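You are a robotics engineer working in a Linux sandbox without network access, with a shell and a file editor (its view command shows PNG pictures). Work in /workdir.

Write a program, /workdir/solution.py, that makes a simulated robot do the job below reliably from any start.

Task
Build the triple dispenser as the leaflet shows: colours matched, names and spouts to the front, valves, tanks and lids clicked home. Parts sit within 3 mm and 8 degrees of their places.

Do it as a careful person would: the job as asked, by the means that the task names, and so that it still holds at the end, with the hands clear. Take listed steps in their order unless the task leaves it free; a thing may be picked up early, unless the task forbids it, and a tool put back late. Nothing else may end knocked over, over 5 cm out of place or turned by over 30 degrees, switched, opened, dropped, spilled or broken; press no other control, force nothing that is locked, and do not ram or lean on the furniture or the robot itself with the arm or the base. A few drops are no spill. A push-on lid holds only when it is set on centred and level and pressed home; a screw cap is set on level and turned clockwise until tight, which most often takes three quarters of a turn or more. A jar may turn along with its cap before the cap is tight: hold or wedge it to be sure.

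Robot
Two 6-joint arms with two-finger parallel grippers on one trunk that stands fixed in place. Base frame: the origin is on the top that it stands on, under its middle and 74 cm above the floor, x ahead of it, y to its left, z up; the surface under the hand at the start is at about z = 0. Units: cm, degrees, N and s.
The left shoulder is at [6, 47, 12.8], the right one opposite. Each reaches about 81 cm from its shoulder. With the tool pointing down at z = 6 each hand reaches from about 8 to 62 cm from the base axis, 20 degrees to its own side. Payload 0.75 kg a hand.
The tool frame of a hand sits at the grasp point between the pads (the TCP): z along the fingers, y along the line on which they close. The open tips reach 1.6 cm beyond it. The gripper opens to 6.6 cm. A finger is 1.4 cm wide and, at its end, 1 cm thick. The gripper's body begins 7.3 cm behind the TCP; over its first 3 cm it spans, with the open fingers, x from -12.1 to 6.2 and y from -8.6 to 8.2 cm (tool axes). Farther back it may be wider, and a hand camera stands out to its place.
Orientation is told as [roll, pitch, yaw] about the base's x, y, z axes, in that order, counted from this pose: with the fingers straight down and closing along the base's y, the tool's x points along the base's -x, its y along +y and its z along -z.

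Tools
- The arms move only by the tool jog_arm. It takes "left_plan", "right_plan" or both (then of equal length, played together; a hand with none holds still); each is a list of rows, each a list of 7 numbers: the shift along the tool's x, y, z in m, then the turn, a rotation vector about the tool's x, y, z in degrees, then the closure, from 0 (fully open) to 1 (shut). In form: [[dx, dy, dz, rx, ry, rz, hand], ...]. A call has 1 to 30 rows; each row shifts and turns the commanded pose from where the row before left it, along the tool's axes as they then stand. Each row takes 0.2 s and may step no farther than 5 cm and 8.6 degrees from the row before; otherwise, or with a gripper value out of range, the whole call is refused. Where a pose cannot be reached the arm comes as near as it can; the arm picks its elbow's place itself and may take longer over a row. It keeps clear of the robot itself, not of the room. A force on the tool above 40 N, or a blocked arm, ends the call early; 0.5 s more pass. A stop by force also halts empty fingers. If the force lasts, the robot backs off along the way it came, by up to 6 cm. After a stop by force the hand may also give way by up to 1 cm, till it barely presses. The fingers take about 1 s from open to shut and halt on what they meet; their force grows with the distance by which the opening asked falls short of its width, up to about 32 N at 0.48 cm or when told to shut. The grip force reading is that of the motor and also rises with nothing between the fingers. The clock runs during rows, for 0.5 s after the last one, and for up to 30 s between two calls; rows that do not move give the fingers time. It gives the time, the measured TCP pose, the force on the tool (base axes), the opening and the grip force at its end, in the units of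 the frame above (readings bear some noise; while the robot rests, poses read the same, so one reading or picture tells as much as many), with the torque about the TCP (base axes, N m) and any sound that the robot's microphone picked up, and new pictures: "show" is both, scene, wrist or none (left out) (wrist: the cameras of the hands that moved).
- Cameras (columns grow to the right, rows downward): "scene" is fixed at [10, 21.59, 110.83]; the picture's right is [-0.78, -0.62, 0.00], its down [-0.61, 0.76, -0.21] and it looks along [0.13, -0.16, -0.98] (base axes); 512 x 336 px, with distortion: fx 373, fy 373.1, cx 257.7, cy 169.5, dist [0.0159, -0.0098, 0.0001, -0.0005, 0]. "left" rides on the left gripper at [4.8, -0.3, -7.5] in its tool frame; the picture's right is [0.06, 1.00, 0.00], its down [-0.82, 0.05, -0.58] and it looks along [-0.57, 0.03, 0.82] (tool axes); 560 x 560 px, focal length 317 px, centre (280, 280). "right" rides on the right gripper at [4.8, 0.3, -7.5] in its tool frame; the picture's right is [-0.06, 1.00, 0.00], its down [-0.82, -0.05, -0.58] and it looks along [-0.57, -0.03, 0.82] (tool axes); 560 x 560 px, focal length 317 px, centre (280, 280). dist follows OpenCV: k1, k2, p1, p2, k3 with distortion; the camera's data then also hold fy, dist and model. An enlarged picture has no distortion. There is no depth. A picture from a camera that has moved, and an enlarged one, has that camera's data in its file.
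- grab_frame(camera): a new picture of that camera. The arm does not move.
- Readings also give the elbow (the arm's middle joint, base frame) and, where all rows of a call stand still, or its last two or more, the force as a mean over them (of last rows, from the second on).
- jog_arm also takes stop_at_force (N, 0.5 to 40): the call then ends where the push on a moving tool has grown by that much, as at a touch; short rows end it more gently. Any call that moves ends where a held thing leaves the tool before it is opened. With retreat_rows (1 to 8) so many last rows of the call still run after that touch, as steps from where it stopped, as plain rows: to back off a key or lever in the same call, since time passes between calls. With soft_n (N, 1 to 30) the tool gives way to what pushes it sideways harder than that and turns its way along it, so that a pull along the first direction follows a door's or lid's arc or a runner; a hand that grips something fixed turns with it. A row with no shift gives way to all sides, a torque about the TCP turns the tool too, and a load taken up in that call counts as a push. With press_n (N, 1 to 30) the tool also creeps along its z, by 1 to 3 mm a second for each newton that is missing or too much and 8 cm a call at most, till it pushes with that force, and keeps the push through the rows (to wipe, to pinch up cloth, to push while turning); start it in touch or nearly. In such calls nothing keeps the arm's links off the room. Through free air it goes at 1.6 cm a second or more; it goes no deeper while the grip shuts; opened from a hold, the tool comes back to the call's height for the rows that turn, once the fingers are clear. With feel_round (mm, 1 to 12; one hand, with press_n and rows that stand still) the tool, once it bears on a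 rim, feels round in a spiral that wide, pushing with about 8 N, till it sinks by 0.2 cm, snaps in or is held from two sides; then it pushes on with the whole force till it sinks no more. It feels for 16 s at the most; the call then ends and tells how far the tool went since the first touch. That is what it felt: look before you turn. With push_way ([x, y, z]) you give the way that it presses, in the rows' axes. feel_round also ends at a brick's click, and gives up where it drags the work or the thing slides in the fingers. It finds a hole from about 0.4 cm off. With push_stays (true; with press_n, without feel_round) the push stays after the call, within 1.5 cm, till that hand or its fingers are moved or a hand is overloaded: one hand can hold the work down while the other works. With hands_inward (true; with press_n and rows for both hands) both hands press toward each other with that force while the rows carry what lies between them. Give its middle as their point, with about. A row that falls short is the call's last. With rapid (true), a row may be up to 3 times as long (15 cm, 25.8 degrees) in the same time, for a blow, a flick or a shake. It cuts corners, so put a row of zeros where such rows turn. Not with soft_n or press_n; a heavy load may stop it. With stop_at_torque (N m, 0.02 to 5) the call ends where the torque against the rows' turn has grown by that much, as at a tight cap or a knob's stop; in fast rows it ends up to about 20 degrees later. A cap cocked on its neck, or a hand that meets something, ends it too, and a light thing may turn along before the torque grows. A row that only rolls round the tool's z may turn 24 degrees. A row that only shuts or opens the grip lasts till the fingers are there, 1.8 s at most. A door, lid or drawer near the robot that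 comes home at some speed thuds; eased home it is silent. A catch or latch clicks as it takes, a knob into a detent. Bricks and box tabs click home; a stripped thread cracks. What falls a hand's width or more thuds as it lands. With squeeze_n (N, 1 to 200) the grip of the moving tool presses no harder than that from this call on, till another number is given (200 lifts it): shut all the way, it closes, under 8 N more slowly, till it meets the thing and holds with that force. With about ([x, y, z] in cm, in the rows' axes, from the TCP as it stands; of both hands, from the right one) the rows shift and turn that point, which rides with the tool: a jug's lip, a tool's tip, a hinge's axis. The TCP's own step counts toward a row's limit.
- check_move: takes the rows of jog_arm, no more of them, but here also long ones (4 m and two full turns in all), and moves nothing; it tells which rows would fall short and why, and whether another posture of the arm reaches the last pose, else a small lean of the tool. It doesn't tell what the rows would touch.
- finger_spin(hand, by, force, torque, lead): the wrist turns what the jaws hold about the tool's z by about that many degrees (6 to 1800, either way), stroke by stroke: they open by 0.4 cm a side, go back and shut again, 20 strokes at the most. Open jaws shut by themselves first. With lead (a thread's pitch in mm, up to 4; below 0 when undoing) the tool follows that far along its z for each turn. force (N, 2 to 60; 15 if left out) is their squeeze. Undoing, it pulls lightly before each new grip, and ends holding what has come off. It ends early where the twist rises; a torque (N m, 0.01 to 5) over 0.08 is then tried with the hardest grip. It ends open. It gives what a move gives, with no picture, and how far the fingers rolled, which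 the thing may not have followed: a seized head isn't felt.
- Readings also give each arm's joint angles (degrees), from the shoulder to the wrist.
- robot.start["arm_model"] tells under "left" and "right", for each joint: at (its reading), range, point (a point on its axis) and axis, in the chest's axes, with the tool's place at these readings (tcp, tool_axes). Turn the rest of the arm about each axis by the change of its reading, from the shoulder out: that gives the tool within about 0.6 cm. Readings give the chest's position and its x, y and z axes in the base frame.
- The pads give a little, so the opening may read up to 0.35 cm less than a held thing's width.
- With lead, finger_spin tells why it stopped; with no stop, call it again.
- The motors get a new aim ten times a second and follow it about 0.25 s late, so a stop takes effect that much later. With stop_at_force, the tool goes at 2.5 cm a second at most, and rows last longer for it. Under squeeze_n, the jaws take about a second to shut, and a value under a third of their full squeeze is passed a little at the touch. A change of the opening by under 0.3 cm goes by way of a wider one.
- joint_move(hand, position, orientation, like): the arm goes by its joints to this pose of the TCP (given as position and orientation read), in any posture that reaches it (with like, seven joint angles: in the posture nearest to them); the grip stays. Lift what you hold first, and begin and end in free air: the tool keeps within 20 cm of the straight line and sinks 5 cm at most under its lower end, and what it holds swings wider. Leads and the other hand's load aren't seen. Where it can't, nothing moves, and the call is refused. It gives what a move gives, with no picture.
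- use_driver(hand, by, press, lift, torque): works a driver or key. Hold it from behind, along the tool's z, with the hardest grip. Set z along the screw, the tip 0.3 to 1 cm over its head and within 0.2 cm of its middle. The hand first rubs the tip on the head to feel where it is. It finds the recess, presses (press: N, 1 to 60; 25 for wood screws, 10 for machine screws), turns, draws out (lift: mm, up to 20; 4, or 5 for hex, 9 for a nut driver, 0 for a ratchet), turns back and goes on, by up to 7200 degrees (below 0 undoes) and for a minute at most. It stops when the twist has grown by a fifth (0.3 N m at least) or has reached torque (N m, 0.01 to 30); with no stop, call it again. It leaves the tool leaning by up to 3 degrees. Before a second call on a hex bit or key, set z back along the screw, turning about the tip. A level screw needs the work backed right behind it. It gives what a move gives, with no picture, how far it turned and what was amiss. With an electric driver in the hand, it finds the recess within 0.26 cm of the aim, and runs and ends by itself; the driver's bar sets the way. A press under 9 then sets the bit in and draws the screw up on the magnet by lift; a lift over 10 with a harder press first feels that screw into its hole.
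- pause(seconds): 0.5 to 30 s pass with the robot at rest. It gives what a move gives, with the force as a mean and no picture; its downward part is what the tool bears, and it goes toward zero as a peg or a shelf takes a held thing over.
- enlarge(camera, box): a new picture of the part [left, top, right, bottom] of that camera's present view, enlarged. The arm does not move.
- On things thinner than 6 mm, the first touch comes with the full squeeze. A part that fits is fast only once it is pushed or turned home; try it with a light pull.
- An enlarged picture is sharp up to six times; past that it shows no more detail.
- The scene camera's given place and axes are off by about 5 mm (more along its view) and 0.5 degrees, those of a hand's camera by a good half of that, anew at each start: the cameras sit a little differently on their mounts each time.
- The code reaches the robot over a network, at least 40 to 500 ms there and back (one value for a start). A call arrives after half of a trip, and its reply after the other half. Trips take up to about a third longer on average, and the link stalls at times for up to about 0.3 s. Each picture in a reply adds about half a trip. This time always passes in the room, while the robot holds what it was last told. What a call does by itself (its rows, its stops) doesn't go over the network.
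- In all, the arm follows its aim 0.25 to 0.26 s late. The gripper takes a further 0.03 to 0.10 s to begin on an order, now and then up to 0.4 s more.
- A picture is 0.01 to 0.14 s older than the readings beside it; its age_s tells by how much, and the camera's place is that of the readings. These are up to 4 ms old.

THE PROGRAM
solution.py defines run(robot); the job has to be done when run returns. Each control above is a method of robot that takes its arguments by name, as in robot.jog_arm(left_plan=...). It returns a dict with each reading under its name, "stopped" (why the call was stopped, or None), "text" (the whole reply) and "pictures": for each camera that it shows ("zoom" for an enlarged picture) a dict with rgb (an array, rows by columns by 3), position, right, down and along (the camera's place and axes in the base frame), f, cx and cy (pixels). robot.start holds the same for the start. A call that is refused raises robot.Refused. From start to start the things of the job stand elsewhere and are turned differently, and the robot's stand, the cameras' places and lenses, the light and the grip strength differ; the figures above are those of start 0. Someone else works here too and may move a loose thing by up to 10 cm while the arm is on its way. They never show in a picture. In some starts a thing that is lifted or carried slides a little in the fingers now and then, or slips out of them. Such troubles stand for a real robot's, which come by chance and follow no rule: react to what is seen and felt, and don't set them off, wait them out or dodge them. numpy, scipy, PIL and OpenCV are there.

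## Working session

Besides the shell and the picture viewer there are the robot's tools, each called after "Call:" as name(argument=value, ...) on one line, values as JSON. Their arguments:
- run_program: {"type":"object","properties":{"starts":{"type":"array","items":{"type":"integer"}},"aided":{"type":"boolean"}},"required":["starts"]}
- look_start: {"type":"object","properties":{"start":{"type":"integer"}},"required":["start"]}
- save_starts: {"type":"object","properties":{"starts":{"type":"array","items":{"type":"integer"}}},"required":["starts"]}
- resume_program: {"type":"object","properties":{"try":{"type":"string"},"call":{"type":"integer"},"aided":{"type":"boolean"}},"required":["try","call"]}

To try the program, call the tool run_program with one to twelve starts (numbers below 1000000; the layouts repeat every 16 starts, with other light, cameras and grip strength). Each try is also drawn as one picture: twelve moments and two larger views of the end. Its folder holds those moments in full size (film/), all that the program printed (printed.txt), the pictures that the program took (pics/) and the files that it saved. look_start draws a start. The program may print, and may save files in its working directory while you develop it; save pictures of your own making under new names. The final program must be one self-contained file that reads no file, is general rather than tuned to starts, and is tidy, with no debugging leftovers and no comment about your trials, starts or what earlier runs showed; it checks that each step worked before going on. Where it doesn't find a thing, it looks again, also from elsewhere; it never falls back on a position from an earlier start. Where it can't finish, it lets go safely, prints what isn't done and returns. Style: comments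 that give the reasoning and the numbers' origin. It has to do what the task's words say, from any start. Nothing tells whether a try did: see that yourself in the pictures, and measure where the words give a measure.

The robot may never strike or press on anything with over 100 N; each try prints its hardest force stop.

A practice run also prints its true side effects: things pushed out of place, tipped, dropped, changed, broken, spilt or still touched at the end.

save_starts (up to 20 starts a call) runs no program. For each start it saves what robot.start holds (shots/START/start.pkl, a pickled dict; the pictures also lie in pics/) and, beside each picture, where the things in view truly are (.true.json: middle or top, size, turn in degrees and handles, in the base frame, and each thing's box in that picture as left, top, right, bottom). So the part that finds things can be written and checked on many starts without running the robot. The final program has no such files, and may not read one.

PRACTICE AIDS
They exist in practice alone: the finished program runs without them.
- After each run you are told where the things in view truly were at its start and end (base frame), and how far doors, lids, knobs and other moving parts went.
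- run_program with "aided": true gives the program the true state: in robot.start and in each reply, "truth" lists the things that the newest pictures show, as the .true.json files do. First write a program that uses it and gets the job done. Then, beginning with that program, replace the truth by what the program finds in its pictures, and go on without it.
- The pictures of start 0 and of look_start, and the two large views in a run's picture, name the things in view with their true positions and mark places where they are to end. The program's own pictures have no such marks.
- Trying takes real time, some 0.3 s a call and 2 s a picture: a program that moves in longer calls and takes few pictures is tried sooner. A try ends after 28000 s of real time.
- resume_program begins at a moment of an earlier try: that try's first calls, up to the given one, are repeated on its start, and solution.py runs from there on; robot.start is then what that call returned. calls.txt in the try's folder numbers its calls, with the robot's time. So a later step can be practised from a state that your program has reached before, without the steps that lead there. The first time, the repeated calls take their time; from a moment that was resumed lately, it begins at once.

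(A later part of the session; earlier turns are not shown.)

```bash
cd /workdir && cat src/70_scene.py src/55_fallen.py
```

```text
# ---------------------------------------------------------------------------
# The workbench: what is where, and moving and looking among it.
# ---------------------------------------------------------------------------

STEPS = ("plate", "valve", "seal", "tank", "strainer", "lid")    # the leaflet's steps 2 to 7
PLAIN = {"seal": "black", "strainer": "white"}                   # these fit any column
MIRROR = {"left": 1, "right": -1}


def tool_at(x, y, z, yaw=0.0, tilt=0.0):
    return shift(x, y, z) @ turn(z=yaw) @ turn(y=tilt) @ DOWN


class Bench:
    def __init__(self, robot):
        self.calibration, self.ear = Calibration(), Ear()
        self.arms = {side: Arm(robot, side, self.calibration, self.ear) for side in SHOULDERS}
        self.eyes = {side: Eye(arm) for side, arm in self.arms.items()}
        self.surroundings = [Thing("robot", None, np.eye(4), robot_solids())]
        self.columns = {}       # colour -> y in the dispenser's axes
        self.fitted = []        # parts on the dispenser, in its axes
        self.sightings = []     # all that ever looked like a part on the table
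        self.loose = []         # those of them that are believed, the surest first
        self.held = None        # the part in a hand, in the tool's axes
        self.upset = False      # whether anything has fallen; from then on, a new sighting is suspect
        self.parked = set()
        self.guarded = {}

    def dispenser(self, parts, base=True):
        """The base with these fitted parts, as a list of one thing or none."""
        solids = base_solids(self.columns) if base and self.columns else []
        solids += [Solid(apply(part.pose, s.corners), s.colour, s.hole) for part in parts for s in part.solids]
        return [Thing("dispenser", None, self.calibration.base(), solids)] if solids else []

    def fixed(self):
        return self.surroundings + self.dispenser(self.fitted)

    def things(self, but=None):
        return self.fixed() + [part for part in self.loose if part is not but]

    def room(self, but=None, more=()):
        return Room(self.things(but) + list(more), self.guard)

    def guard(self, side, pose):
        """Close to an arm's foot the robot is asked whether the hand may go there,
        and best with 0.7 cm to spare, since the aim runs ahead of the hand."""
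        towards = (SHOULDERS[side] - pose[:3, 3]) * (1, 1, 0)
        points = apply(pose, hand_points(6.6))
        if norm(points[points[:, 2] < 12, :2] - SHOULDERS[side][:2], axis=1).min(initial=np.inf) > 14:
            return 0.0
        key = side, np.round(pose, 1).tobytes()
        if key not in self.guarded:
            self.guarded[key] = next((cost for spare, cost in ((0.7, 0.0), (0, 3.0))
                                      if self.arms[side].may_go(shift(*spare * towards / norm(towards)) @ pose)), np.inf)
        return self.guarded[key]

    def travel(self, side, goal):
        """Brings a hand to a pose by a clear way, with the other hand out of it."""
        for other in set(SHOULDERS) - {side} - self.parked:
            self.park(other)
        self.parked.discard(side)
        self.cross(side, goal)

    def park(self, side):
        self.cross(side, tool_at(27, 47 * MIRROR[side], 23))
        self.parked.add(side)

    def cross(self, side, goal):
        arm = self.arms[side]
        points = hand_points(round(arm.opening, 1))
        if self.held:
            points = np.r_[points, apply(self.held.pose, self.held.corners[::3])]
        path = find_path(self.room(), side, arm.pose(), goal, points)
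        if path is None:
            raise Trouble("there is no clear way")
        arm.follow([q - self.calibration.offsets(side) for q in path])

    def look_at(self, point, distance, sides, yaws=range(0, 360, 30), tilts=(0, -15, -30), dislike=lambda camera: 0.0):
        """Takes a picture with a point in the part of it that the fingers leave
        free, from the nearest vantage that suits. Gives the eye, or None."""
        room, best = self.room(), (np.inf, None, None)
        for side, yaw, tilt in itertools.product(sides, yaws, tilts):
            arm = self.arms[side]
            ray = self.eyes[side].view.rays(np.array([280.0, 115.0]))
            pose = tool_at(0, 0, 0, yaw, tilt)
            pose[:3, 3] = point - apply(pose @ arm.mount(), ray / norm(ray) * distance)
            q = inverse(pose, side)
            cost = posture_cost(q) + dislike(pose @ arm.mount())
            if cost < best[0]:
                cost += np.abs(q - arm.q).max() / 150 + (side in self.parked)
                gap, lowest = room.clearance(q, side, hand_points(6.6))
                if cost < best[0] and gap > 2 and lowest > 4:
                    best = cost, side, pose
        _, side, pose = best
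        if side:
            self.travel(side, pose)
            self.eyes[side].look()
        return self.eyes.get(side)

    def calibrate(self, eye, least=80, view=None):
        """Fits the dispenser in the eye's picture, and so learns where the hand
        truly is. Parts that have play in their places only hide other things."""
        fast = [part for part in self.fitted if SEATS[part.kind].clicks]
        slack = self.dispenser([part for part in self.fitted if part not in fast], base=False)
        others = eye.scene(self.loose + slack) + eye.fingers() + eye.carried(self.held)
        expect = eye.expectation(np.eye(4), True)
        fit = eye.fit(self.dispenser(fast)[0].solids, expect, MODEL_ERROR, others, view)
        good = fit.support > 0.55 and fit.hits >= least
        if good:
            self.calibration.update(expect, fit, MODEL_ERROR)
        return good

    def find_dispenser(self):
        for side, x, y in (("left", 26, 11), ("left", 32, 2), ("left", 32, 24), ("right", 28, -12), ("left", 20, 18)):
            self.travel(side, tool_at(x, y, 26))
            eye = self.eyes[side]
            eye.look()
            score, pose, order = eye.find_dispenser()
            if score > 1.7:
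                self.calibration.state[Calibration.BASE] = *pose[:3, 3], heading(pose)
                self.columns = dict(zip(order, (PITCH, 0.0, -PITCH)))
                if self.calibrate(eye, 200):
                    return eye
                self.columns = {}
        raise Trouble("the dispenser's base is not to be seen")

    def find_leaflet(self, eye):
        """It stands behind the dispenser and is about as tall as the hands are high."""
        poses = self.calibration.base() @ np.array([
            shift(x, y) @ turn(z=yaw) for yaw in range(-12, 13, 2) for x in np.arange(8, 32, 0.5) for y in range(-16, 17)])
        scores = eye.leaflet_scores(poses)
        middle = apply(self.calibration.base(), (20, 0, 0))
        for distance in (40, 46):
            eye = self.look_at(middle, distance, [eye.arm.side], yaws=(-30, 0, 30), tilts=(-30, -40),
                               dislike=lambda camera: abs(camera[1, 3] - middle[1]) / 5) or eye
            scores += eye.leaflet_scores(poses)
            if scores.max() > 12:
                self.surroundings.append(Thing("leaflet", None, poses[scores.argmax()], leaflet_solids()))
                return

    def calibrate_arm(self, side):
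        """Three views with the wrist turned differently tell the joints' offsets apart."""
        middle, good = apply(self.calibration.base(), (-4, 0, 2)), 0
        for yaw, distance in ((20, 28), (80, 24), (-40, 23), (50, 30), (-10, 26), (110, 28)):
            yaws = [-MIRROR[side] * (yaw + change) for change in (0, 15, 30)]
            eye = good < 3 and self.look_at(middle, distance, [side], yaws)
            good += bool(eye and self.calibrate(eye))
        if not good:
            raise Trouble(f"the {side} camera does not make out the base")

    def survey(self, side):
        """Looks over one side of the table in overlapping strips, and yields the eye after each."""
        eye, middle = self.eyes[side], self.calibration.state[1] + 11 * MIRROR[side]
        outer = 40 * MIRROR[side]
        for x, y, z, tilt in ((18, middle, 28, 0), (29, middle, 28, 0), (36, middle, 25, -16),
                              (42, outer, 27, -12), (32, outer, 30, 0), (20, outer * 0.85, 30, 0)):
            options = (tool_at(x, y + MIRROR[side] * more, z, 0, tilt) for more in range(0, 30, 3))
            pose = next((pose for pose in options if posture_cost(inverse(pose, side)) < 1.6), None)
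            if pose is not None:
                self.travel(side, pose)
                eye.look()
                yield eye

    def notice(self, eye):
        """Adds the parts in the eye's picture to the sightings."""
        for seen in eye.spot(self.fixed() + [part for part in self.loose if part.fallen]):
            part = next((part for part in self.sightings
                         if str(part) == str(seen) and norm(part.middle() - seen.middle()) < 2 and not part.fallen), None)
            if part is None:
                self.sightings.append(seen)
                part, seen.suspect = seen, self.upset
            else:
                if seen.evidence > min(part.evidence, 25):
                    part.shift_to(seen.pose)
                part.evidence = max(part.evidence, seen.evidence + 0.3 * min(part.evidence, seen.evidence))
            if not (part.front_known or part.suspect) and seen.evidence > 15:
                eye.read_front(part, self.things(but=part))
        self.believe()

    def examine(self, part, near):
        """Finds out from four to six sides whether a part is near a point, and how it lies."""
        def dislike(camera):
            way = camera[:3, 3] - near
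            hidden = room.distance(near + np.outer(np.linspace(0.25, 1, 8), way)) < 1
            slant = angle_between(way, -part.pose[:3, 0]) / 10 if len(shots) > 3 else 0 if shots else angle_between(way, (0, 0, 1)) / 15
            return slant + 5 * hidden + sum(max(0, 55 - angle_between(way, shot.camera[:3, 3] - near)) / 10 for shot in shots)

        # Suspect sightings hereabouts are likely this very part, seen amiss.
        self.sightings = [other for other in self.sightings
                          if other is not part and not (other.suspect and norm((other.middle() - near)[:2]) < 4)]
        self.believe()
        room, shots, score, lead = self.room(), [], 1.0, 0.0
        known = self.fixed() + [other for other in self.loose if not other.suspect]
        while len(shots) < 4 or (len(shots) < 6 and score > 0.55 and lead < 1 and part.kind != "seal"):
            eye = self.look_at(near, 22, SHOULDERS, tilts=(0, -20, 20, -35, 35), dislike=dislike)
            if not eye:
                return False
            self.calibrate(eye, 150)
            shots.append(Shot(eye.zoom(near, 7), eye.arm.camera(), eye.scene(known) + eye.fingers(0.3), part.colour))
            if len(shots) > 3:
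                score, part.resting, part.pose, lead = find_pose(shots, part, near)
        if score > 0.55:
            part.suspect, part.fallen, part.evidence = False, not (part.resting and part.pose[2, 2] > 0.98), 500
            part.front_known = lead > 1 or part.kind not in GRASP_YAWS
            part.shift_to(part.pose)
            self.sightings.append(part)
            self.believe()
        return score > 0.55

    def believe(self):
        """Keeps the surest sighting in each place. Stray patches of colour reach an
        evidence of about 14, so faint ones count only for parts that are still missing."""
        self.loose = []
        for part in sorted(self.sightings, key=lambda part: -part.evidence):
            wanted = (3 if part.kind in PLAIN else 1) - sum(str(other) == str(part) for other in self.fitted)
            missing = wanted > sum(str(other) == str(part) for other in self.loose)
            apart = all(norm((part.middle() - other.middle())[:2]) > 2.5 for other in self.loose)
            if apart and (missing or (wanted and part.evidence > 20)):
                self.loose.append(part)

    def forget(self, part):
        """Drops a part from the table, with all else that was seen in its place."""
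        self.sightings = [other for other in self.sightings
                          if other is not part and (other in self.loose or norm((other.middle() - part.middle())[:2]) > 2.5)]
        self.believe()


# ---------------------------------------------------------------------------
# Parts that have fallen may lie any way up and on top of anything. Their
# poses are found from several pictures together.
# ---------------------------------------------------------------------------

# The turns in which each kind comes to rest on a table, its heading aside.
RESTING = {"plate": ((0, 0, 0), (0, 90, 0), (90, 0, 0)), "valve": ((0, 0, 0), (0, 90, 0)), "strainer": ((0, 0, 0), (0, 73, 0), (0, 180, 0))}
RESTING = collections.defaultdict(lambda: ((0, 0, 0), (0, 90, 0)), RESTING)


@functools.cache
def whole_solids(kind, colour):
    """What is fitted to find a part. A strainer has little colour, so each of its faces is set off by its shade."""
    if kind != "strainer":
        return part_solids(kind, colour)[:1]
    faces = [((2.35, 1.8), (2.35, 2.9)), ((1.85, 0.02), (2.1, 0.8), (2.1, 1.8)), ((2.3, 2.9), (2.3, 3.0)),
             ((1.89, 3.0), (1.89, 3.02)), ((1.85, 0), (1.85, 0.02))]
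    return [Solid(lathe(*rings), f"shade {k}") for k, rings in enumerate(faces)]


@functools.cache
def attitudes(kind, resting):
    """Rotations about 20 degrees apart that give all of a kind's outlines, or those of it at rest on a table."""
    spins = np.arange(0, {"plate": 180, "valve": 90}.get(kind, 1), 18)
    if resting:
        return [turn(z=yaw) @ turn(*rest) for rest in RESTING[kind] for yaw in (range(0, 360, 18) if sum(rest) % 180 else spins)]
    k = np.arange(100)
    leans, bearings = np.degrees(np.arccos(0.99 - k / 50)), 137.5 * k     # a spiral that covers a sphere evenly
    return [turn(z=bearing) @ turn(y=lean) @ turn(z=spin) for lean, bearing in zip(leans, bearings)
            for spin in spins if lean < 90 or kind == "strainer"]


class Shot:
    """An enlarged picture, kept with the camera's pose and the known things in it. `votes` is a
    coarse copy: 1 where it shows the colour sought, -1 where not, 0 where a known thing has that colour."""

    def __init__(self, view, camera, others, colour):
        self.view, self.camera, self.coarse = view, camera, view.shrunk(8)
        which, depth = self.coarse.cast(others, np.argwhere(np.ones(self.coarse.size[::-1]))[:, ::-1].astype(float))
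        self.others, self.depth = [others[k] for k in set(which) - {-1}], depth.reshape(self.coarse.size[::-1])
        self.votes = patches(self.coarse, colour, others)

    def see(self, solids, pose):
        return [(solid, inv(self.camera) @ pose) for solid in solids]

    def vote(self, points):
        """The votes for these points being part of it; none for those that are hidden."""
        seen = apply(inv(self.camera), points)
        pixels = self.coarse.pixels(seen)
        columns, rows = np.moveaxis(np.round(pixels).astype(int).clip(0, self.coarse.size - 1), -1, 0)
        return self.votes[rows, columns] * (self.depth[rows, columns] > seen[..., 2] - 0.5) * self.coarse.inside(pixels, 0)

    def match(self, solids, pose, middle):
        """Slides an outline by up to 5 pixels to where it fits best. Gives how well, from -1 to 1, and the pose there."""
        shape, seen = self.coarse.mask(self.see(solids, pose)).astype(np.float32), apply(inv(self.camera) @ pose, middle)
        pattern = shape - 0.8 * (cv2.dilate(shape, np.ones((5, 5))) - shape)
        votes = cv2.copyMakeBorder(self.votes * (self.depth > seen[2] - 1), *[5] * 4, cv2.BORDER_CONSTANT)
        _, score, _, place = cv2.minMaxLoc(cv2.matchTemplate(votes, pattern, cv2.TM_CCORR))
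        return score / (np.abs(pattern).sum() + 1), shift(*self.camera[:3, :2] @ np.subtract(place, 5) * seen[2] / self.coarse.f) @ pose

    def show(self, part, pose, points, facing=None):
        """The colours at those of these points of a part that nothing hides, or None if that is under half of them."""
        seen = apply(inv(self.camera) @ pose, points)
        pixels, way = self.view.pixels(seen), self.camera[:3, 3] - apply(pose, points[0])
        depth = self.view.cast(self.see(part.solids[:1], pose) + self.others, pixels)[1]
        pixels = pixels[self.view.inside(pixels) & (depth > seen[:, 2] - 0.3)]
        slanting = facing is not None and angle_between(pose[:3, :3] @ facing, way) > 70
        return None if slanting or len(pixels) < len(points) / 2 else self.view.sample(pixels[:, None])[:, 0]


def patches(view, colour, others):
    """1 where a view shows a colour, -1 where not, and 0 where one of these (solid, pose) would."""
    like = likeness(view.image, "pale" if colour == "white" else colour)
    # The base is nearly as dark as a seal.
    shows = like > (0.55 + 0.5 * view.mask(others) if colour == "black" else 0.3)
    unknown = ~view.mask([(solid, pose) for solid, pose in others if solid.colour == colour], grow=1)
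    return np.where(binary_fill_holes(shows & unknown), 1, -1.0 * unknown).astype(np.float32)


def find_middle(shots, part, near):
    """The place near a point that most pictures vote for."""
    steps = np.arange(-5, 5.1, 0.4)
    grid = np.stack(np.meshgrid(steps, steps, steps, indexing="ij"), -1) + near
    votes = sum(shot.vote(grid) for shot in shots) * (grid[..., 2] > 0) - len(shots) * (grid[..., 2] <= 0)
    return grid.reshape(-1, 3)[gaussian_filter(votes, np.ptp(part.corners, axis=0).mean() / 2, mode="nearest").argmax()]


def find_outline(shots, part, near):
    """Fits a part's outline to all the pictures. Gives a score (near 1 for a clear fit), whether it rests on the table,
    its pose, and its pose in each picture. These differ, as each camera's own place is in doubt by about 2 mm."""
    solids = whole_solids(part.kind, part.colour)
    corners = np.concatenate([solid.corners for solid in solids])
    middle = np.array([0, 0, corners[:, 2].max() / 2])

    def merge(poses):
        """The last of these poses, moved to where the rays from the cameras through all of them meet."""
        rays = [apply(pose, middle) - shot.camera[:3, 3] for shot, pose in zip(shots, poses)]
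        across = [np.eye(3) - np.outer(ray, ray) / (ray @ ray) for ray in rays]
        point = np.linalg.solve(sum(across), sum(a @ shot.camera[:3, 3] for a, shot in zip(across, shots)))
        return shift(*point - apply(poses[-1], middle)) @ poses[-1]

    def slide(pose):
        scores, poses = zip(*(shot.match(solids, pose, middle) for shot in shots))
        return np.mean(scores), list(poses)

    def refine(poses, resting):
        pose, fits = merge(poses), []
        for doubt, reaches in ((1, (12, 7, 4)), (0.3, (4, 3))):
            # Turns are about its middle, in the robot's axes. Only they are handed on from picture to picture.
            carry = adjoint(inv(pose) @ shift(*apply(pose, middle)))
            cov = spread(0, 0, 0, *np.multiply((1, 1, 10) if resting else (10, 10, 10), doubt))
            for k, shot in enumerate(shots):
                start = shift(*apply(poses[k], middle) - apply(pose, middle)) @ pose
                cov = block_diag(spread(0.25, 0.25, 0.25), cov[3:, 3:] + spread(0.3, 0.3, 0.3))
                fits.append(Fit(shot.view, solids, inv(shot.camera) @ start, carry @ cov @ carry.T, shot.others, reaches, step=9))
                pose = poses[k] = shot.camera @ fits[-1].pose
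                cov = np.linalg.solve(carry, np.linalg.solve(carry, fits[-1].cov).T)
        pose = merge(poses)
        support, lowest = sum(fit.hits for fit in fits) / (sum(fit.seen for fit in fits) + 1), apply(pose, corners)[:, 2].min()
        # A fit that is free to turn always gains a little, so rest on the table gets a start.
        resting = resting and lowest < 0.6
        return (support + slide(pose)[0]) / 2 + 0.05 * resting + 0.3 * min(lowest + 0.4, 0), resting, pose, poses

    start, results = shift(*find_middle(shots, part, near)), []
    for resting in (True, False):
        tries = sorted((slide(start @ attitude @ shift(*-middle)) for attitude in attitudes(part.kind, resting)), key=lambda t: -t[0])
        results += [refine(slide(merge(poses))[1], resting) for _, poses in tries[:22 if resting and part.kind == "strainer" else 4]]
    return max(results, key=lambda t: t[0])


def disc(radius, z):
    return np.concatenate([lathe((r, z), n=16) for r in np.linspace(0.2, 1, 5) * radius])


def marks(shot, part, pose):
    """How well a picture agrees with a pose in what the outline does not tell: each mark counts up to 1 for or against."""
    def share(points, test, middle, facing=None):
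        colours = shot.show(part, pose, np.array(points), facing)
        return 0.0 if colours is None else float(np.clip(test(colours) / middle - 1, -1, 1))

    def uneven(colours):
        return np.ptp(np.percentile(np.log(colours.mean(1) + 0.05), (10, 90))) / 2.5

    def lettered(colours):
        # White letters lift the colour's weakest channel well above that of the bare face.
        return (colours.min(1) > 1.5 * np.percentile(colours.min(1), 20) + 0.03).mean()

    if part.kind in ("lid", "strainer"):
        # The hollow end is shaded unevenly, the closed one is not.
        top, radius, sign = (3.0, 1.4, 1) if part.kind == "strainer" else (2.4, 2.1, -1)
        return sign * (share(disc(radius, top), uneven, 0.05, (0, 0, 1)) - share(disc(radius, 0), uneven, 0.05, (0, 0, -1)))
    if part.kind == "tank":
        # An opaque band runs round it from 0.3 to 2.1 cm up.
        bearing = np.arctan2(*apply(inv(pose), shot.camera[:3, 3])[1::-1]) + np.linspace(-0.7, 0.7, 12)
        foot, top = (shot.show(part, pose, np.array([(2.4 * np.cos(a), 2.4 * np.sin(a), z + up) for a in bearing for up in (0, 0.4, 0.8)]))
                     for z in (0.8, 6.4))
        depth = [np.median(np.ptp(colours, axis=1) / colours.mean(1)) for colours in (foot, top) if colours is not None]
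        return float(np.clip(np.log(depth[0] / depth[1]) / 0.2, -1, 1)) if len(depth) == 2 else 0.0
    if part.kind == "plate":
        # The letters stand above the middle, clear of the slot's rim.
        def face(x, low, high):
            return share([(x, y, z) for y in np.linspace(-1.6, 1.6, 50) for z in np.linspace(low, high, 6)], lettered, 0.07, (x, 0, 0))

        return face(-0.7, 1.1, 1.9) - face(0.7, 1.1, 1.9) + face(-0.7, 1.5, 1.9) - face(-0.7, 0.5, 0.9)
    if part.kind == "valve":
        def grey(colours):
            return (likeness(colours, part.colour) < 0.2).mean()

        # The stub and the push bar hide the faces behind them. The spout mirrors light and dark in streaks.
        bar = [(-2.3, y, z) for y in np.linspace(-1.2, 1.2, 12) for z in (2.4, 2.65, 2.9)]
        spout = [(x, y, 1.4) for x in np.linspace(-4.5, -2.9, 14) for y in (-0.25, 0, 0.25)]
        return (share(disc(0.6, 3.6), grey, 0.4, (0, 0, 1)) - share(disc(0.6, 0), grey, 0.4, (0, 0, -1)) + share(bar, grey, 0.3, (-1, 0, 0))
                - share(np.multiply(bar, (-1, 1, 1)), grey, 0.3, (1, 0, 0)) + 0.5 * share(spout, lambda c: uneven(c) * grey(c), 0.15))
    return 0.0


def find_pose(shots, part, near):
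    """Gives a score, whether the part rests on the table, its pose, and by how much its marks lead those of any other pose."""
    score, resting, pose, poses = find_outline(shots, part, near)
    middle = shift(z=3.6 / 2 if part.kind == "valve" else part.corners[:, 2].max() / 2)
    twins = [middle @ turn(x=flip) @ turn(z=spin) @ inv(middle)
             for flip in (0, 180) for spin in range(0, 360, {"plate": 180, "valve": 90}.get(part.kind, 360))]
    # Nothing reaches into the table; other things being equal, it is upright.
    scores = np.array([sum(marks(shot, part, seen @ twin) for shot, seen in zip(shots, poses)) + 0.01 * (pose @ twin)[2, 2]
                       - 9 * (part.lowest(pose @ twin) < -1) for twin in twins])
    return score, resting, pose @ twins[scores.argmax()], scores.max() - np.sort(scores)[-2]
```

```bash
cd /workdir && cat src/60_plan.py dev/full.py
```

```text
# ---------------------------------------------------------------------------
# Planning: where a hand fits, how it takes a part, and the way there.
# ---------------------------------------------------------------------------

TIP = 1.6          # the finger tips reach this far beyond the TCP


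@functools.cache
def hand_points(opening):
    """Points all over the hand, in the tool's axes; the sizes come from the
    task's description and from pictures of the other hand."""
    def skin(xs, ys, zs, spacing):
        grid = np.stack(np.meshgrid(*[np.linspace(a, b, int(abs(b - a) / spacing) + 2) for a, b in (xs, ys, zs)]), -1)
        keep = np.ones(grid.shape[:3], bool)
        keep[1:-1, 1:-1, 1:-1] = False
        return grid[keep]

    points = [skin(both(2.5), both(8.5), (-10.4, -7.4), 2.2),          # finger rail
              skin((4, 6.3), both(1.2), (-9.7, -7.4), 2),              # camera
              skin((-12.5, -6.5), both(2.7), (-14.5, -9.6), 2.5),      # block opposite the camera
              skin((-4.3, 3.5), both(3.5), (-23, -10.4), 3)]           # wrist
    for z in np.r_[np.arange(TIP, -2, -0.6), -3, -3.9, -4.7, -5.6, -6.5]:
        half, outer = (np.interp(-z, (-TIP, 1.5, 3, 3.9, 4.7, 7), sizes)
                       for sizes in ((0.7, 1.35, 2.1, 3, 3.1, 2.1), (1, 1.5, 2.1, 2.7, 3, 3)))
        points.append([(x, side * (opening / 2 + y), z) for x in (-half, 0, half) for y in (0.1, outer) for side in (-1, 1)])
    return np.concatenate(points)


class Room:
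    """The things that an arm has to keep clear of. `guard` gives the added cost
    of a hand's pose for coming close to the robot itself."""

    FAR = 4.0

    def __init__(self, things, guard):
        self.solids, self.guard = [], guard
        for thing in things:
            for solid in thing.solids:
                corners, normals = apply(thing.pose, solid.corners), solid.planes[:, :3] @ thing.pose[:3, :3].T
                self.solids.append((corners.min(0), corners.max(0), normals, solid.planes[:, 3] - normals @ thing.pose[:3, 3]))
        self.low, self.high = (np.array([solid[k] for solid in self.solids]) for k in (0, 1))

    def distance(self, points, radius=0.0):
        """How near balls round these points come to any thing, up to FAR."""
        least, margin = self.FAR, self.FAR + radius
        for k in np.flatnonzero(((points.max(0) > self.low - margin) & (points.min(0) < self.high + margin)).all(1)):
            low, high, normals, offsets = self.solids[k]
            near = points[((points > low - margin) & (points < high + margin)).all(1)]
            if len(near):
                least = min(least, (near @ normals.T + offsets).max(1).min() - radius)
        return least

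    def clearance(self, q, side, points):
        """The least distance of the arm, with these points on its tool, from
        any thing, and the height of the lowest of the points."""
        _, shoulder, elbow, wrist, _, _, tool = links(q, side)
        points = apply(tool, points)
        limbs = np.r_[np.linspace(shoulder[:3, 3], elbow[:3, 3], 7)[4:], np.linspace(elbow[:3, 3], wrist[:3, 3], 8)]
        return np.array([min(self.distance(points), self.distance(limbs, 3.5)), points[:, 2].min()])


def posture_cost(q):
    """How awkward a posture is, or infinity outside the range that is used:
    the joints' limits less a margin, with elbow and wrist kept well bent."""
    if q is None or (q < (-120, -90, 27, -110, 20, -169)).any() or (q > (120, 66, 165, 110, 120, 169)).any():
        return np.inf
    return max(0, 48 - q[2]) / 12 + max(0, 40 - q[4]) / 15 + max(0, abs(q[5]) - 150) / 15


# Carried things pass over the tallest loose part (8 cm), wherever it may have been moved.
CRUISE = 9.5


def ladder(room, side, pose, points):
    """The postures that lift the tool from a pose in steps of 1.5 cm, as far as there is room, each
    with the height of the tool's lowest point. Where it gets tight, the tool edges sideways."""
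    rungs, needed = [], -np.inf
    for height in np.arange(0, 32, 1.5):
        best = -np.inf, None, None, None
        for step in ((0, 0), (0.6, 0), (-0.6, 0), (0, 0.6), (0, -0.6))[:5 if rungs else 1]:
            q = lifted(shift(*step) @ pose, height, side) if best[0] < 0.8 else None
            if q is not None and not (rungs and np.abs(q - rungs[-1][0]).max() > 40):
                gap, lowest = room.clearance(q, side, points)
                if gap > max(needed, best[0] + 0.1):
                    best = gap, q, lowest, shift(*step) @ pose
        gap, q, lowest, pose = best
        if q is None:
            break
        needed = needed if rungs else min(gap - 0.25, 0.45)
        rungs.append((q, lowest))
    return rungs


def passable(room, side, postures, points, gap, strict):
    """Whether the way through these postures keeps this gap from everything. Unless
    `strict`, it may begin and end with less, if that grows quickly from there."""
    way = np.concatenate([np.linspace(a, b, int(np.abs(b - a) @ (0.5, 0.5, 0.4, 0.2, 0.2, 0.1)) + 2)
                          for a, b in zip(postures, postures[1:])])
    needed = np.tile((gap, CRUISE - 1), (len(way), 1))
    for k in () if strict else (0, len(way) - 1):
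        growth = np.outer(np.abs(np.arange(len(way)) - k) - 2, (0.12, 0.3))
        needed = np.minimum(needed, room.clearance(way[k], side, points) + growth)
    return all((room.clearance(q, side, points) > least).all() for q, least in zip(way, needed))


# Shoulder, elbow, forearm roll and wrist of two high postures, 28 and 16 cm out.
DRAWN_IN = (-14, 88, 0, 105), (-36, 104, 0, 110)


def find_path(room, side, start, goal, points):
    """Joint waypoints from one pose to another: straight up, across, straight down. The crossing
    is at the lowest height that leaves room all round; failing that, the arm draws in to turn."""
    ladders = [ladder(room, side, pose, points) for pose in (start, goal)]
    if not all(ladders):
        return None
    # A fast shoulder trails its aim by up to 3 cm at the hand.
    for drawn, rule, level in itertools.product((None, *DRAWN_IN), ((3.2, True), (1.8, True), (1.8, False)), np.arange(CRUISE, 34, 2.0)):
        tops = [next((k for k, (_, lowest) in enumerate(rungs) if lowest >= level), len(rungs) - 1) for rungs in ladders]
        up, down = ([q for q, _ in rungs[:top + 1]] for rungs, top in zip(ladders, tops))
        across = [up[-1], *([np.r_[q[0], drawn, q[5]] for q in (up[-1], down[-1])] if drawn else []), down[-1]]
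        if passable(room, side, across, points, *rule):
            # Each corner comes twice, so that the arm catches up there.
            return up[:0:-2][::-1] + across + down[:0:-2] + down[:1]
    return None


# How each kind of part is taken: how far behind the tips it is pinched and how
# high the tips are on it. They stay above the rim or the tank that it goes into.
Hold = collections.namedtuple("Hold", "depth height")
HOLDS = {"plate": Hold(0.65, 1.1), "valve": Hold(1.0, 1.2), "seal": Hold(0.35, 0.22),
         "tank": Hold(1.2, 5.3), "strainer": Hold(0.45, 2.08), "lid": Hold(0.8, 0.55)}
# The hand's turns on a part that is not round, and their costs. A valve is taken by its sides,
# clear of its push bar; a plate by its faces, or by its ends where the hand has to lean that way.
GRASP_YAWS = {"plate": {90: 0.0, 270: 0.0, 0: 2.0, 180: 2.0}, "valve": {0: 0.0, 180: 0.0}}
TILTS = (0, -8, 8, -16, 16, -24, 24, -32, 32, -40, 40)
HOVER = 4.0        # a hand waits this far above a place to look at it

Move = collections.namedtuple("Move", "cost side tilt grasp goal")
NO_MOVE = Move(np.inf, None, None, None, None)


def pinch(kind):
    """The place between the pads where a part is held, in the tool's axes."""
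    return shift(z=TIP - HOLDS[kind].depth)


def grasp(kind, yaw, tilt):
    """The tool's pose in the part's axes; the hand tilts about the closing line."""
    hold = HOLDS[kind]
    height = hold.height + hold.depth * np.cos(np.radians(tilt)) + 0.7 * abs(np.sin(np.radians(tilt)))
    return shift(z=height) @ turn(z=yaw) @ turn(y=tilt) @ DOWN @ inv(pinch(kind))


def width(part, tool):
    """The part's width between the fingers of a tool posed in its axes."""
    solids = part.solids[:3:2] if part.kind == "valve" else part.solids[:1]     # a valve's push bar counts too
    return np.ptp(np.concatenate([solid.corners for solid in solids]) @ tool[:3, 1])


def gape(part, tool):
    """How wide the fingers are before they take the part and after they let it go."""
    return round(min(width(part, tool) + 2.4, 6.6), 1)


def station_cost(room, side, pose, opening, limit=np.inf):
    """The cost of bringing the hand straight down to a pose, or infinity from
    `limit` on. At the very end the tips are meant to come close to things."""
    points, cost, gap = hand_points(opening), 0.0, Room.FAR
    for height in (0, 1.1, HOVER):
        q = inverse(shift(z=height) @ pose, side)
        cost = max(cost, posture_cost(q))
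        if cost + 2.5 * max(0, 1.3 - gap) >= limit:
            return np.inf
        distance, lowest = room.clearance(q, side, points)
        gap = min(gap, distance if height else apply(pose, points[points[:, 2] < -2.5])[:, 2].min() - 0.6)
        if min(gap, distance) < 0.15 or lowest < -0.1:
            return np.inf
    return cost + 2.5 * max(0, 1.3 - gap)


def best_move(room, part, pose, goal, sides=tuple(SHOULDERS)):
    """The best way for one hand to take a part from a pose to a goal. A round
    part may be taken, and set down, with the hand turned any way."""
    turns, best = GRASP_YAWS.get(part.kind, {None: 0.0}), NO_MOVE
    for tilt, side, turned in itertools.product(TILTS, sides, turns):
        cost = abs(tilt) / 12 + turns[turned] + 1.5 * part.failures[side, tilt]
        if cost < best.cost:
            options = [grasp(part.kind, yaw, tilt) for yaw in (range(0, 360, 20) if turned is None else [turned])]
            opening = gape(part, options[0])
            setting, set_down = best_station(room, side, goal, options, opening, best.cost - cost)
            taking, taken = best_station(room, side, pose, options, opening, best.cost - cost - setting)
            if cost + setting + taking < best.cost:
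                best = Move(cost + setting + taking, side, tilt, taken, goal @ set_down @ inv(taken))
    return best


def best_station(room, side, pose, grasps, opening, limit):
    """The least cost under `limit` of holding a part at a pose, and which of these grasps has it."""
    best = np.inf, None
    for option in sorted(grasps, key=lambda option: turn_cost(pose @ option, side)):
        cost = turn_cost(pose @ option, side)
        if cost < min(limit, best[0]):
            cost += station_cost(room, side, pose @ option, opening, min(limit, best[0]) - cost)
        if cost < min(limit, best[0]):
            cost += room.guard(side, pose @ option)
        if cost < min(limit, best[0]):
            best = cost, option
    return best


def turn_cost(tool, side):
    """Other things being equal, the camera faces the shoulder, so the wrist turns least."""
    outward = (tool[:3, 3] - SHOULDERS[side])[:2]
    return 0.15 * (1 + tool[:2, 0] @ outward / norm(outward))


# Setting a part down on the way, and taking it anew, is worth this much awkwardness.
RELAY = 4.0


def free_places(room, sides):
    """Places on the table, the handiest for these arms first."""
    def bother(place):
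        """A rough guess: arms work best 28 to 50 cm from their shoulders, and with room round the part."""
        reaches = [norm(place - SHOULDERS[side][:2]) for side in sides]
        gap = room.distance(np.array([[*place, 0.5], [*place, 5]]), 4.0)
        return sum(max(0, reach - 50, 56 - 2 * reach) / 4 for reach in reaches) + 0.6 * (Room.FAR - gap) + 99 * (gap < 0.8)

    places = []
    for place in sorted(map(np.array, itertools.product(np.arange(13, 49, 1.5), np.arange(-45, 45, 1.5))), key=bother):
        if len(places) < 15 and all(norm(place - other) > 3.5 for other in places) and bother(place) < 50:
            places.append(place)
    return places


def best_relay(room, later, part, goal):
    """The move to a free place on the table from which a part best goes on to its
    goal, with the cost of both moves. `later` is the room as it will be by then."""
    first, second = best_move(room, part, part.pose, part.pose).side, best_move(later, part, goal, goal).side
    best = NO_MOVE
    for count, place in enumerate(free_places(later, (first, second)) if first and second else ()):
        if count >= 5 and best.side:
            break
        x, y = place - SHOULDERS[second][:2]
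        for yaw in range(0, 360, 90 if part.kind in GRASP_YAWS else 360):
            pose = shift(*place) @ turn(z=np.degrees(np.arctan2(y, x)) + yaw)
            onward = best_move(later, part, pose, goal, [second]).cost + RELAY
            move = best_move(room, part, part.pose, pose, [first]) if onward < best.cost else NO_MOVE
            if move.cost + onward < best.cost:
                best = move._replace(cost=move.cost + onward)
    return best


# How far from its foot a fallen part is pinched: near its middle, a strainer on its flange, a valve level with its push bar.
WAISTS = {"plate": 1.2, "valve": 2.65, "seal": 0.45, "tank": 4.0, "strainer": 2.35, "lid": 1.2}


def fallen_grasps(room, part):
    """The ways to take a fallen part, closing along a nearly level line across its axis: (cost, side, tilt, grasp)."""
    up, planes = part.pose[2, :3], whole_solids(part.kind, part.colour)[0].planes
    juts = Room([Thing("juts", None, np.eye(4), part.solids[1::2])], None) if part.kind == "valve" else None
    bearings = range(0, 360, 90) if part.kind in GRASP_YAWS else np.degrees(np.arctan2(up[1], up[0])) + np.arange(0, 360, 30)
    lines = [line for line in (turn(z=bearing)[:3, 0] for bearing in bearings) if abs(line @ up) < 0.45]
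    for line, side, tilt in itertools.product(lines, SHOULDERS, range(-56, 57, 8)):
        down = (line * (line @ up) - up) / np.sqrt(1 - (line @ up) ** 2)
        for lift in (0, 0.3, 0.6, 0.9, 1.2, 1.5):
            point = (0, 0, WAISTS[part.kind]) + lift * up
            tool = frame(point, np.c_[np.cross(line, down), line, down]) @ turn(y=tilt) @ inv(pinch(part.kind))
            fingers = apply(tool, hand_points(round(width(part, tool), 1)))
            # The pads must be on the part, and on a round one at its widest.
            if (planes @ (*point, 1)).max() > 0.15 or (part.kind not in GRASP_YAWS and norm(point[:2]) > 0.5):
                break
            if apply(part.pose, fingers)[:, 2].min() > part.lowest(part.pose) + 0.12 and not (juts and juts.distance(fingers) < 0.2):
                cost = station_cost(room, side, part.pose @ tool, gape(part, tool)) + 1.5 * part.failures[side, tilt]
                if cost < np.inf:
                    yield cost + abs(tilt) / 30 + 4 * abs(line @ up) + turn_cost(part.pose @ tool, side), side, tilt, tool
                    break


def resting_poses(part, tool):
    """The poses in which a hand that holds a part so can let it go on the table, turned about the
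    closing line, each with a cost: 8 for each quarter turn that it then lacks to being upright."""
    line = tool[:3, 1]
    upright = frame(rotation=np.array([np.cross(line, (0, 0, 1)), line, (0, 0, 1)]))
    leans = {0: 0, 90: 90, -90: 90, 180: 180}
    if part.kind == "seal":
        leans = {0: 0, 180: 0}
    if part.kind == "valve":
        # Upside down it leans on its stub. It cannot lie on its spout, so from there it goes round by its back.
        back = -1 if line[1] < -0.5 else 1
        leans = {0: 0, 90 * back: 90, 142 * back: 142} | ({-90: 90, -142: 142} if abs(line[1]) < 0.5 else {-145 * back: 215})
    for lean, lack in leans.items():
        # Up to 16 degrees short of that, it drops the rest of the way by itself.
        for short in (0, 8, -8, 16, -16):
            pose = turn(y=lean + short) @ upright
            lowest = min(part.lowest(pose), apply(pose @ tool, hand_points(6.6))[:, 2].min() - 0.1)
            if lowest > part.lowest(pose) - 0.6:
                middle = apply(pose, (0, 0, WAISTS[part.kind]))
                yield lack / 11 + abs(short) / 8 + (middle[2] - lowest) / 2, shift(*-middle[:2], -lowest) @ pose


def best_tumble(room, part):
    """The move that gets a fallen part nearest to standing. A hand that leans one way to take it and the other
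    way to set it down turns it by up to a quarter. With no room for that, it is brought to where there is."""
    plans = [(taking + lack, side, tilt, tool, pose)
             for taking, side, tilt, tool in fallen_grasps(room, part) for lack, pose in resting_poses(part, tool)]
    places, best = {side: free_places(room, (side, side)) for side in SHOULDERS}, NO_MOVE
    for cost, side, tilt, tool, pose in sorted(plans, key=lambda plan: plan[0]):
        if cost + 0.5 > best.cost:
            break
        cost += room.guard(side, part.pose @ tool)
        options = [turn(z=yaw) @ pose @ tool for yaw in range(0, 360, 30)]
        for place in [place for place in places[side] if norm(place - part.middle()[:2]) > 3][:4]:
            setting, option = best_station(room, side, shift(*place), options, gape(part, tool), best.cost - cost)
            if cost + setting < best.cost:
                best = Move(cost + setting, side, tilt, tool, shift(*place) @ option @ inv(tool))
    return best


# ---- development logging ----
import time, traceback
np.set_printoptions(precision=2, suppress=True, linewidth=190, floatmode='fixed')
DETAIL=open('detail.txt','w')
def log(*a): print(*a,file=DETAIL,flush=True)
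class S: clock=0; n=0; ctx=None; quiet=0; calls=0; reply={}; truth=[]; note=[]
def bgr(view): return np.clip(view.image[:,:,::-1]*160,0,255).astype(np.uint8).copy()
def overlay(view,fit):
    im=bgr(view)
    for s in fit.solids:
        Q=apply(fit.pose,s.corners)
        if Q[:,2].min()>.3 and s.colour: cv2.polylines(im,[(cv2.convexHull(view.pixels(Q).astype(np.float32))*16).astype(np.int32)],True,(0,0,255),1,cv2.LINE_AA,4)
    for t,ok in zip(fit.targets,fit.on_edge): cv2.circle(im,tuple(int(round(a)) for a in t),1,(0,255,255) if ok else (255,0,255),-1)
    return im
def wrapm(cls,name):
    def deco(f):
        old=getattr(cls,name); setattr(cls,name,lambda self,*a,**k: f(old,self,*a,**k))
    return deco
FITS=[]
@wrapm(Fit,'__init__')
def _(old,self,*a,**k): old(self,*a,**k); FITS.append(self); del FITS[:-40]
def show(tag,f):
    S.n+=1; cv2.imwrite('o%03d.jpg'%S.n,overlay(f.view,f),[1,80]); log('      fit',S.n,tag,'c%d'%S.calls,f.seen,'%.2f'%f.support,f.change,np.sqrt(np.diag(f.cov))[:3])
class Proxy:
    def __init__(s,r): s.r=r; s.start=r.start; s.Refused=r.Refused
    def __getattr__(s,n):
        def call(**k):
            r=getattr(s.r,n)(**k); S.calls+=1; S.truth=r.get('truth') or S.truth
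            if 'clock' in r: S.clock=r['clock']; S.reply=r
            if r.get('heard'): log('   HEARD',r['heard'],'c%d'%S.calls); S.note.append(r['heard'])
            if n=='jog_arm' and (r['stopped'] or 'out of reach' in r['text']): log('   TEXT c%d'%S.calls,r['stopped'],re.findall('out of reach.*',r['text']))
            return r
        return call
@wrapm(Arm,'approach')
def _(old,self,goal,point,*a):
    S.ctx=goal,point; log('  approach',a,'from',-self.error(goal,point)); old(self,goal,point,*a)
@wrapm(Arm,'lower')
def _(old,self,goal,point,*a):
    S.ctx=goal,point; log('  lower',np.round(a,2),'from',-self.error(goal,point),'drag %.1f'%self.drag); r=old(self,goal,point,*a)
    if not r: log('  blocked')
    return r
@wrapm(Arm,'nudge')
def _(old,self,step):
    old(self,step); F=S.reply.get(self.side+'_mean force') or [0]
    log('    c%d'%(S.calls),-self.error(*S.ctx),'F',np.round(F,1),'step',step[:5])
@wrapm(Arm,'press')
def _(old,self,p,d,most):
    log('  press',most); r=old(self,p,d,most); log('  pressed',r)
    if 'stuck' in d.__code__.co_freevars: S.note.append('wedge%d'%r)
    return r
@wrapm(Arm,'tap')
def _(old,self,goal,p,d,depths):
    log('  tap'); S.tap=1; S.ctx=goal,p; old(self,goal,p,d,depths); S.tap=0
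@wrapm(Arm,'send')
def _(old,self,rows,**k):
    old(self,rows,**k)
    if getattr(S,'tap',0) and len(rows)>4: log('    push c%d'%S.calls,-self.error(*S.ctx)); S.note.append('.')
@wrapm(Hands,'seated')
def _(old,self,eye,part):
    r=old(self,eye,part)
    if part.kind!='plate': show('seated %s'%r,FITS[-1])
    if r is None or r>.6: S.lines[-1]+=' seat=%s'%(r and round(r,1))
    return r
@wrapm(View,'coverage')
def _(old,self,*a): r=old(self,*a); log('      coverage %.2f'%r); return r
@wrapm(Bench,'calibrate')
def _(old,self,*a): r=old(self,*a); show('base %s'%r,FITS[-1]); return r
@wrapm(Hands,'measure')
def _(old,self,eye,part,d):
    try: old(self,eye,part,d)
    finally: show('table',FITS[-1])
@wrapm(Hands,'measure_held')
def _(old,self,eye,*a,**k):
    p=self.held.pose; del FITS[:]; r=old(self,eye,*a,**k); show('held',FITS[0])
    if len(FITS)>1: show('sought',max(FITS[1:],key=lambda f:f.hits*f.support)); S.note.append('sought')
    log('      held moved',untwist(inv(pinch(self.held.kind))@self.held.pose@inv(p)@pinch(self.held.kind)),'w',eye.arm.opening,r); return r
@wrapm(Hands,'sight')
def _(old,self,eye,*a):
    if not a: S.note.append('try')
    old(self,eye,*a)
@wrapm(Job,'look_round')
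def _(old,self):
    old(self); print('base',self.calibration.state[:4],'n',len(self.loose),'least',round(self.loose[-1].evidence),'fronts?',sum(not p.front_known for p in self.loose),'t',S.clock)
    log('white',[e.white for e in self.eyes.values()],'leaflet',[t.pose[:2,3] for t in self.surroundings[1:]])
    for p in self.sightings: log(p,p.pose[:3,3],round(heading(p.pose)),round(p.evidence),p.front_known,p in self.loose)
@wrapm(Hands,'press_top')
def _(old,self,part,d): log(' = press_top',part,'c%d'%S.calls); S.note.append('TOP'+part.kind[0]); return old(self,part,d)
@wrapm(Hands,'press_below')
def _(old,self,part): log(' = press_below',part,'c%d'%S.calls); S.note.append('PINCH'+part.kind[0]); old(self,part)
@wrapm(Hands,'reach_over')
def _(old,self,*a): r=old(self,*a); log('  over',r[0].side,r[1],r[0].q); return r
@wrapm(Job,'secure')
def _(old,self):
    S.note=[]; u=self.unheard; old(self)
    if S.note: S.lines[-1]+=' | '+' '.join(S.note)+(' OWED' if self.doubts else '')+(' UNHEARD' if u!=self.unheard else ''); log('SECURED',S.lines[-1])
S.lines=[]
@wrapm(Job,'carry')
def _(old,self,part,move,column=None):
    S.note=[]; t0=S.clock; log('\n==',part,part.pose[:2,3],move.side,'tilt',move.tilt,'cost %.1f'%move.cost,'->',column or move.goal[:2,3],'t%.0f c%d'%(S.clock,S.calls),inverse(move.goal@move.grasp,move.side))
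    try: old(self,part,move,column)
    except Trouble as e: log('TROUBLE',e,S.note); S.lines.append('%s %s%d TROUBLE c%d %s'%(part,move.side[0],move.tilt,S.calls,' '.join(S.note))); raise
    n=S.note.count('try')
    line='%s %s%d%s %s'%((part.colour[0]+'.' if part.kind not in PLAIN else '')+part.kind[:3],move.side[0],move.tilt,' x%d'%n if n>1 else '' if column else ' relay',' '.join(n for n in S.note if n!='try'))
    S.lines.append(line.strip()); log('DONE',line)
import pickle,sys,types
sys.modules['sol']=types.ModuleType('sol')
for _c in (Job,Ear,Arm,Eye,View,Thing,Solid,Calibration): _c.__module__='sol'; setattr(sys.modules['sol'],_c.__name__,_c)
class Pk(pickle.Pickler):
    def persistent_id(s,o): return 'robot' if isinstance(o,Proxy) else 'img' if isinstance(o,np.ndarray) and o.ndim==3 and o.shape[0]>300 else None
class Un(pickle.Unpickler):
    def persistent_load(s,k): return s.robot if k=='robot' else np.ones((560,560,3),np.float32)
@wrapm(Job,'advance')
def _(old,self,kind):
    if len(self.open_columns(kind))==3:
        with open('state_%s.pkl'%kind,'wb') as f: Pk(f).dump((self,S.calls))
        log('SNAPSHOT',kind,S.calls)
    old(self,kind)
def run(robot):
    resumed=robot.start.get('clock')!=0
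    if resumed:
        u=Un(open(open('/workdir/resume.txt').read().strip(),'rb')); u.robot=Proxy(robot); job,S.calls=u.load(); job.look_round=lambda:None
    else: job=Job(Proxy(robot))
    try:
        try: job.build()
        except (Trouble, robot.Refused) as trouble: print(f"Giving up: {trouble}.")
        job.finish()
    except Exception as e:
        log(traceback.format_exc()); print('CRASH',repr(e)[:200])
    print('; '.join(S.lines)); print('owed',job.clicks_owed(),'cpu %.0f'%time.process_time())
```

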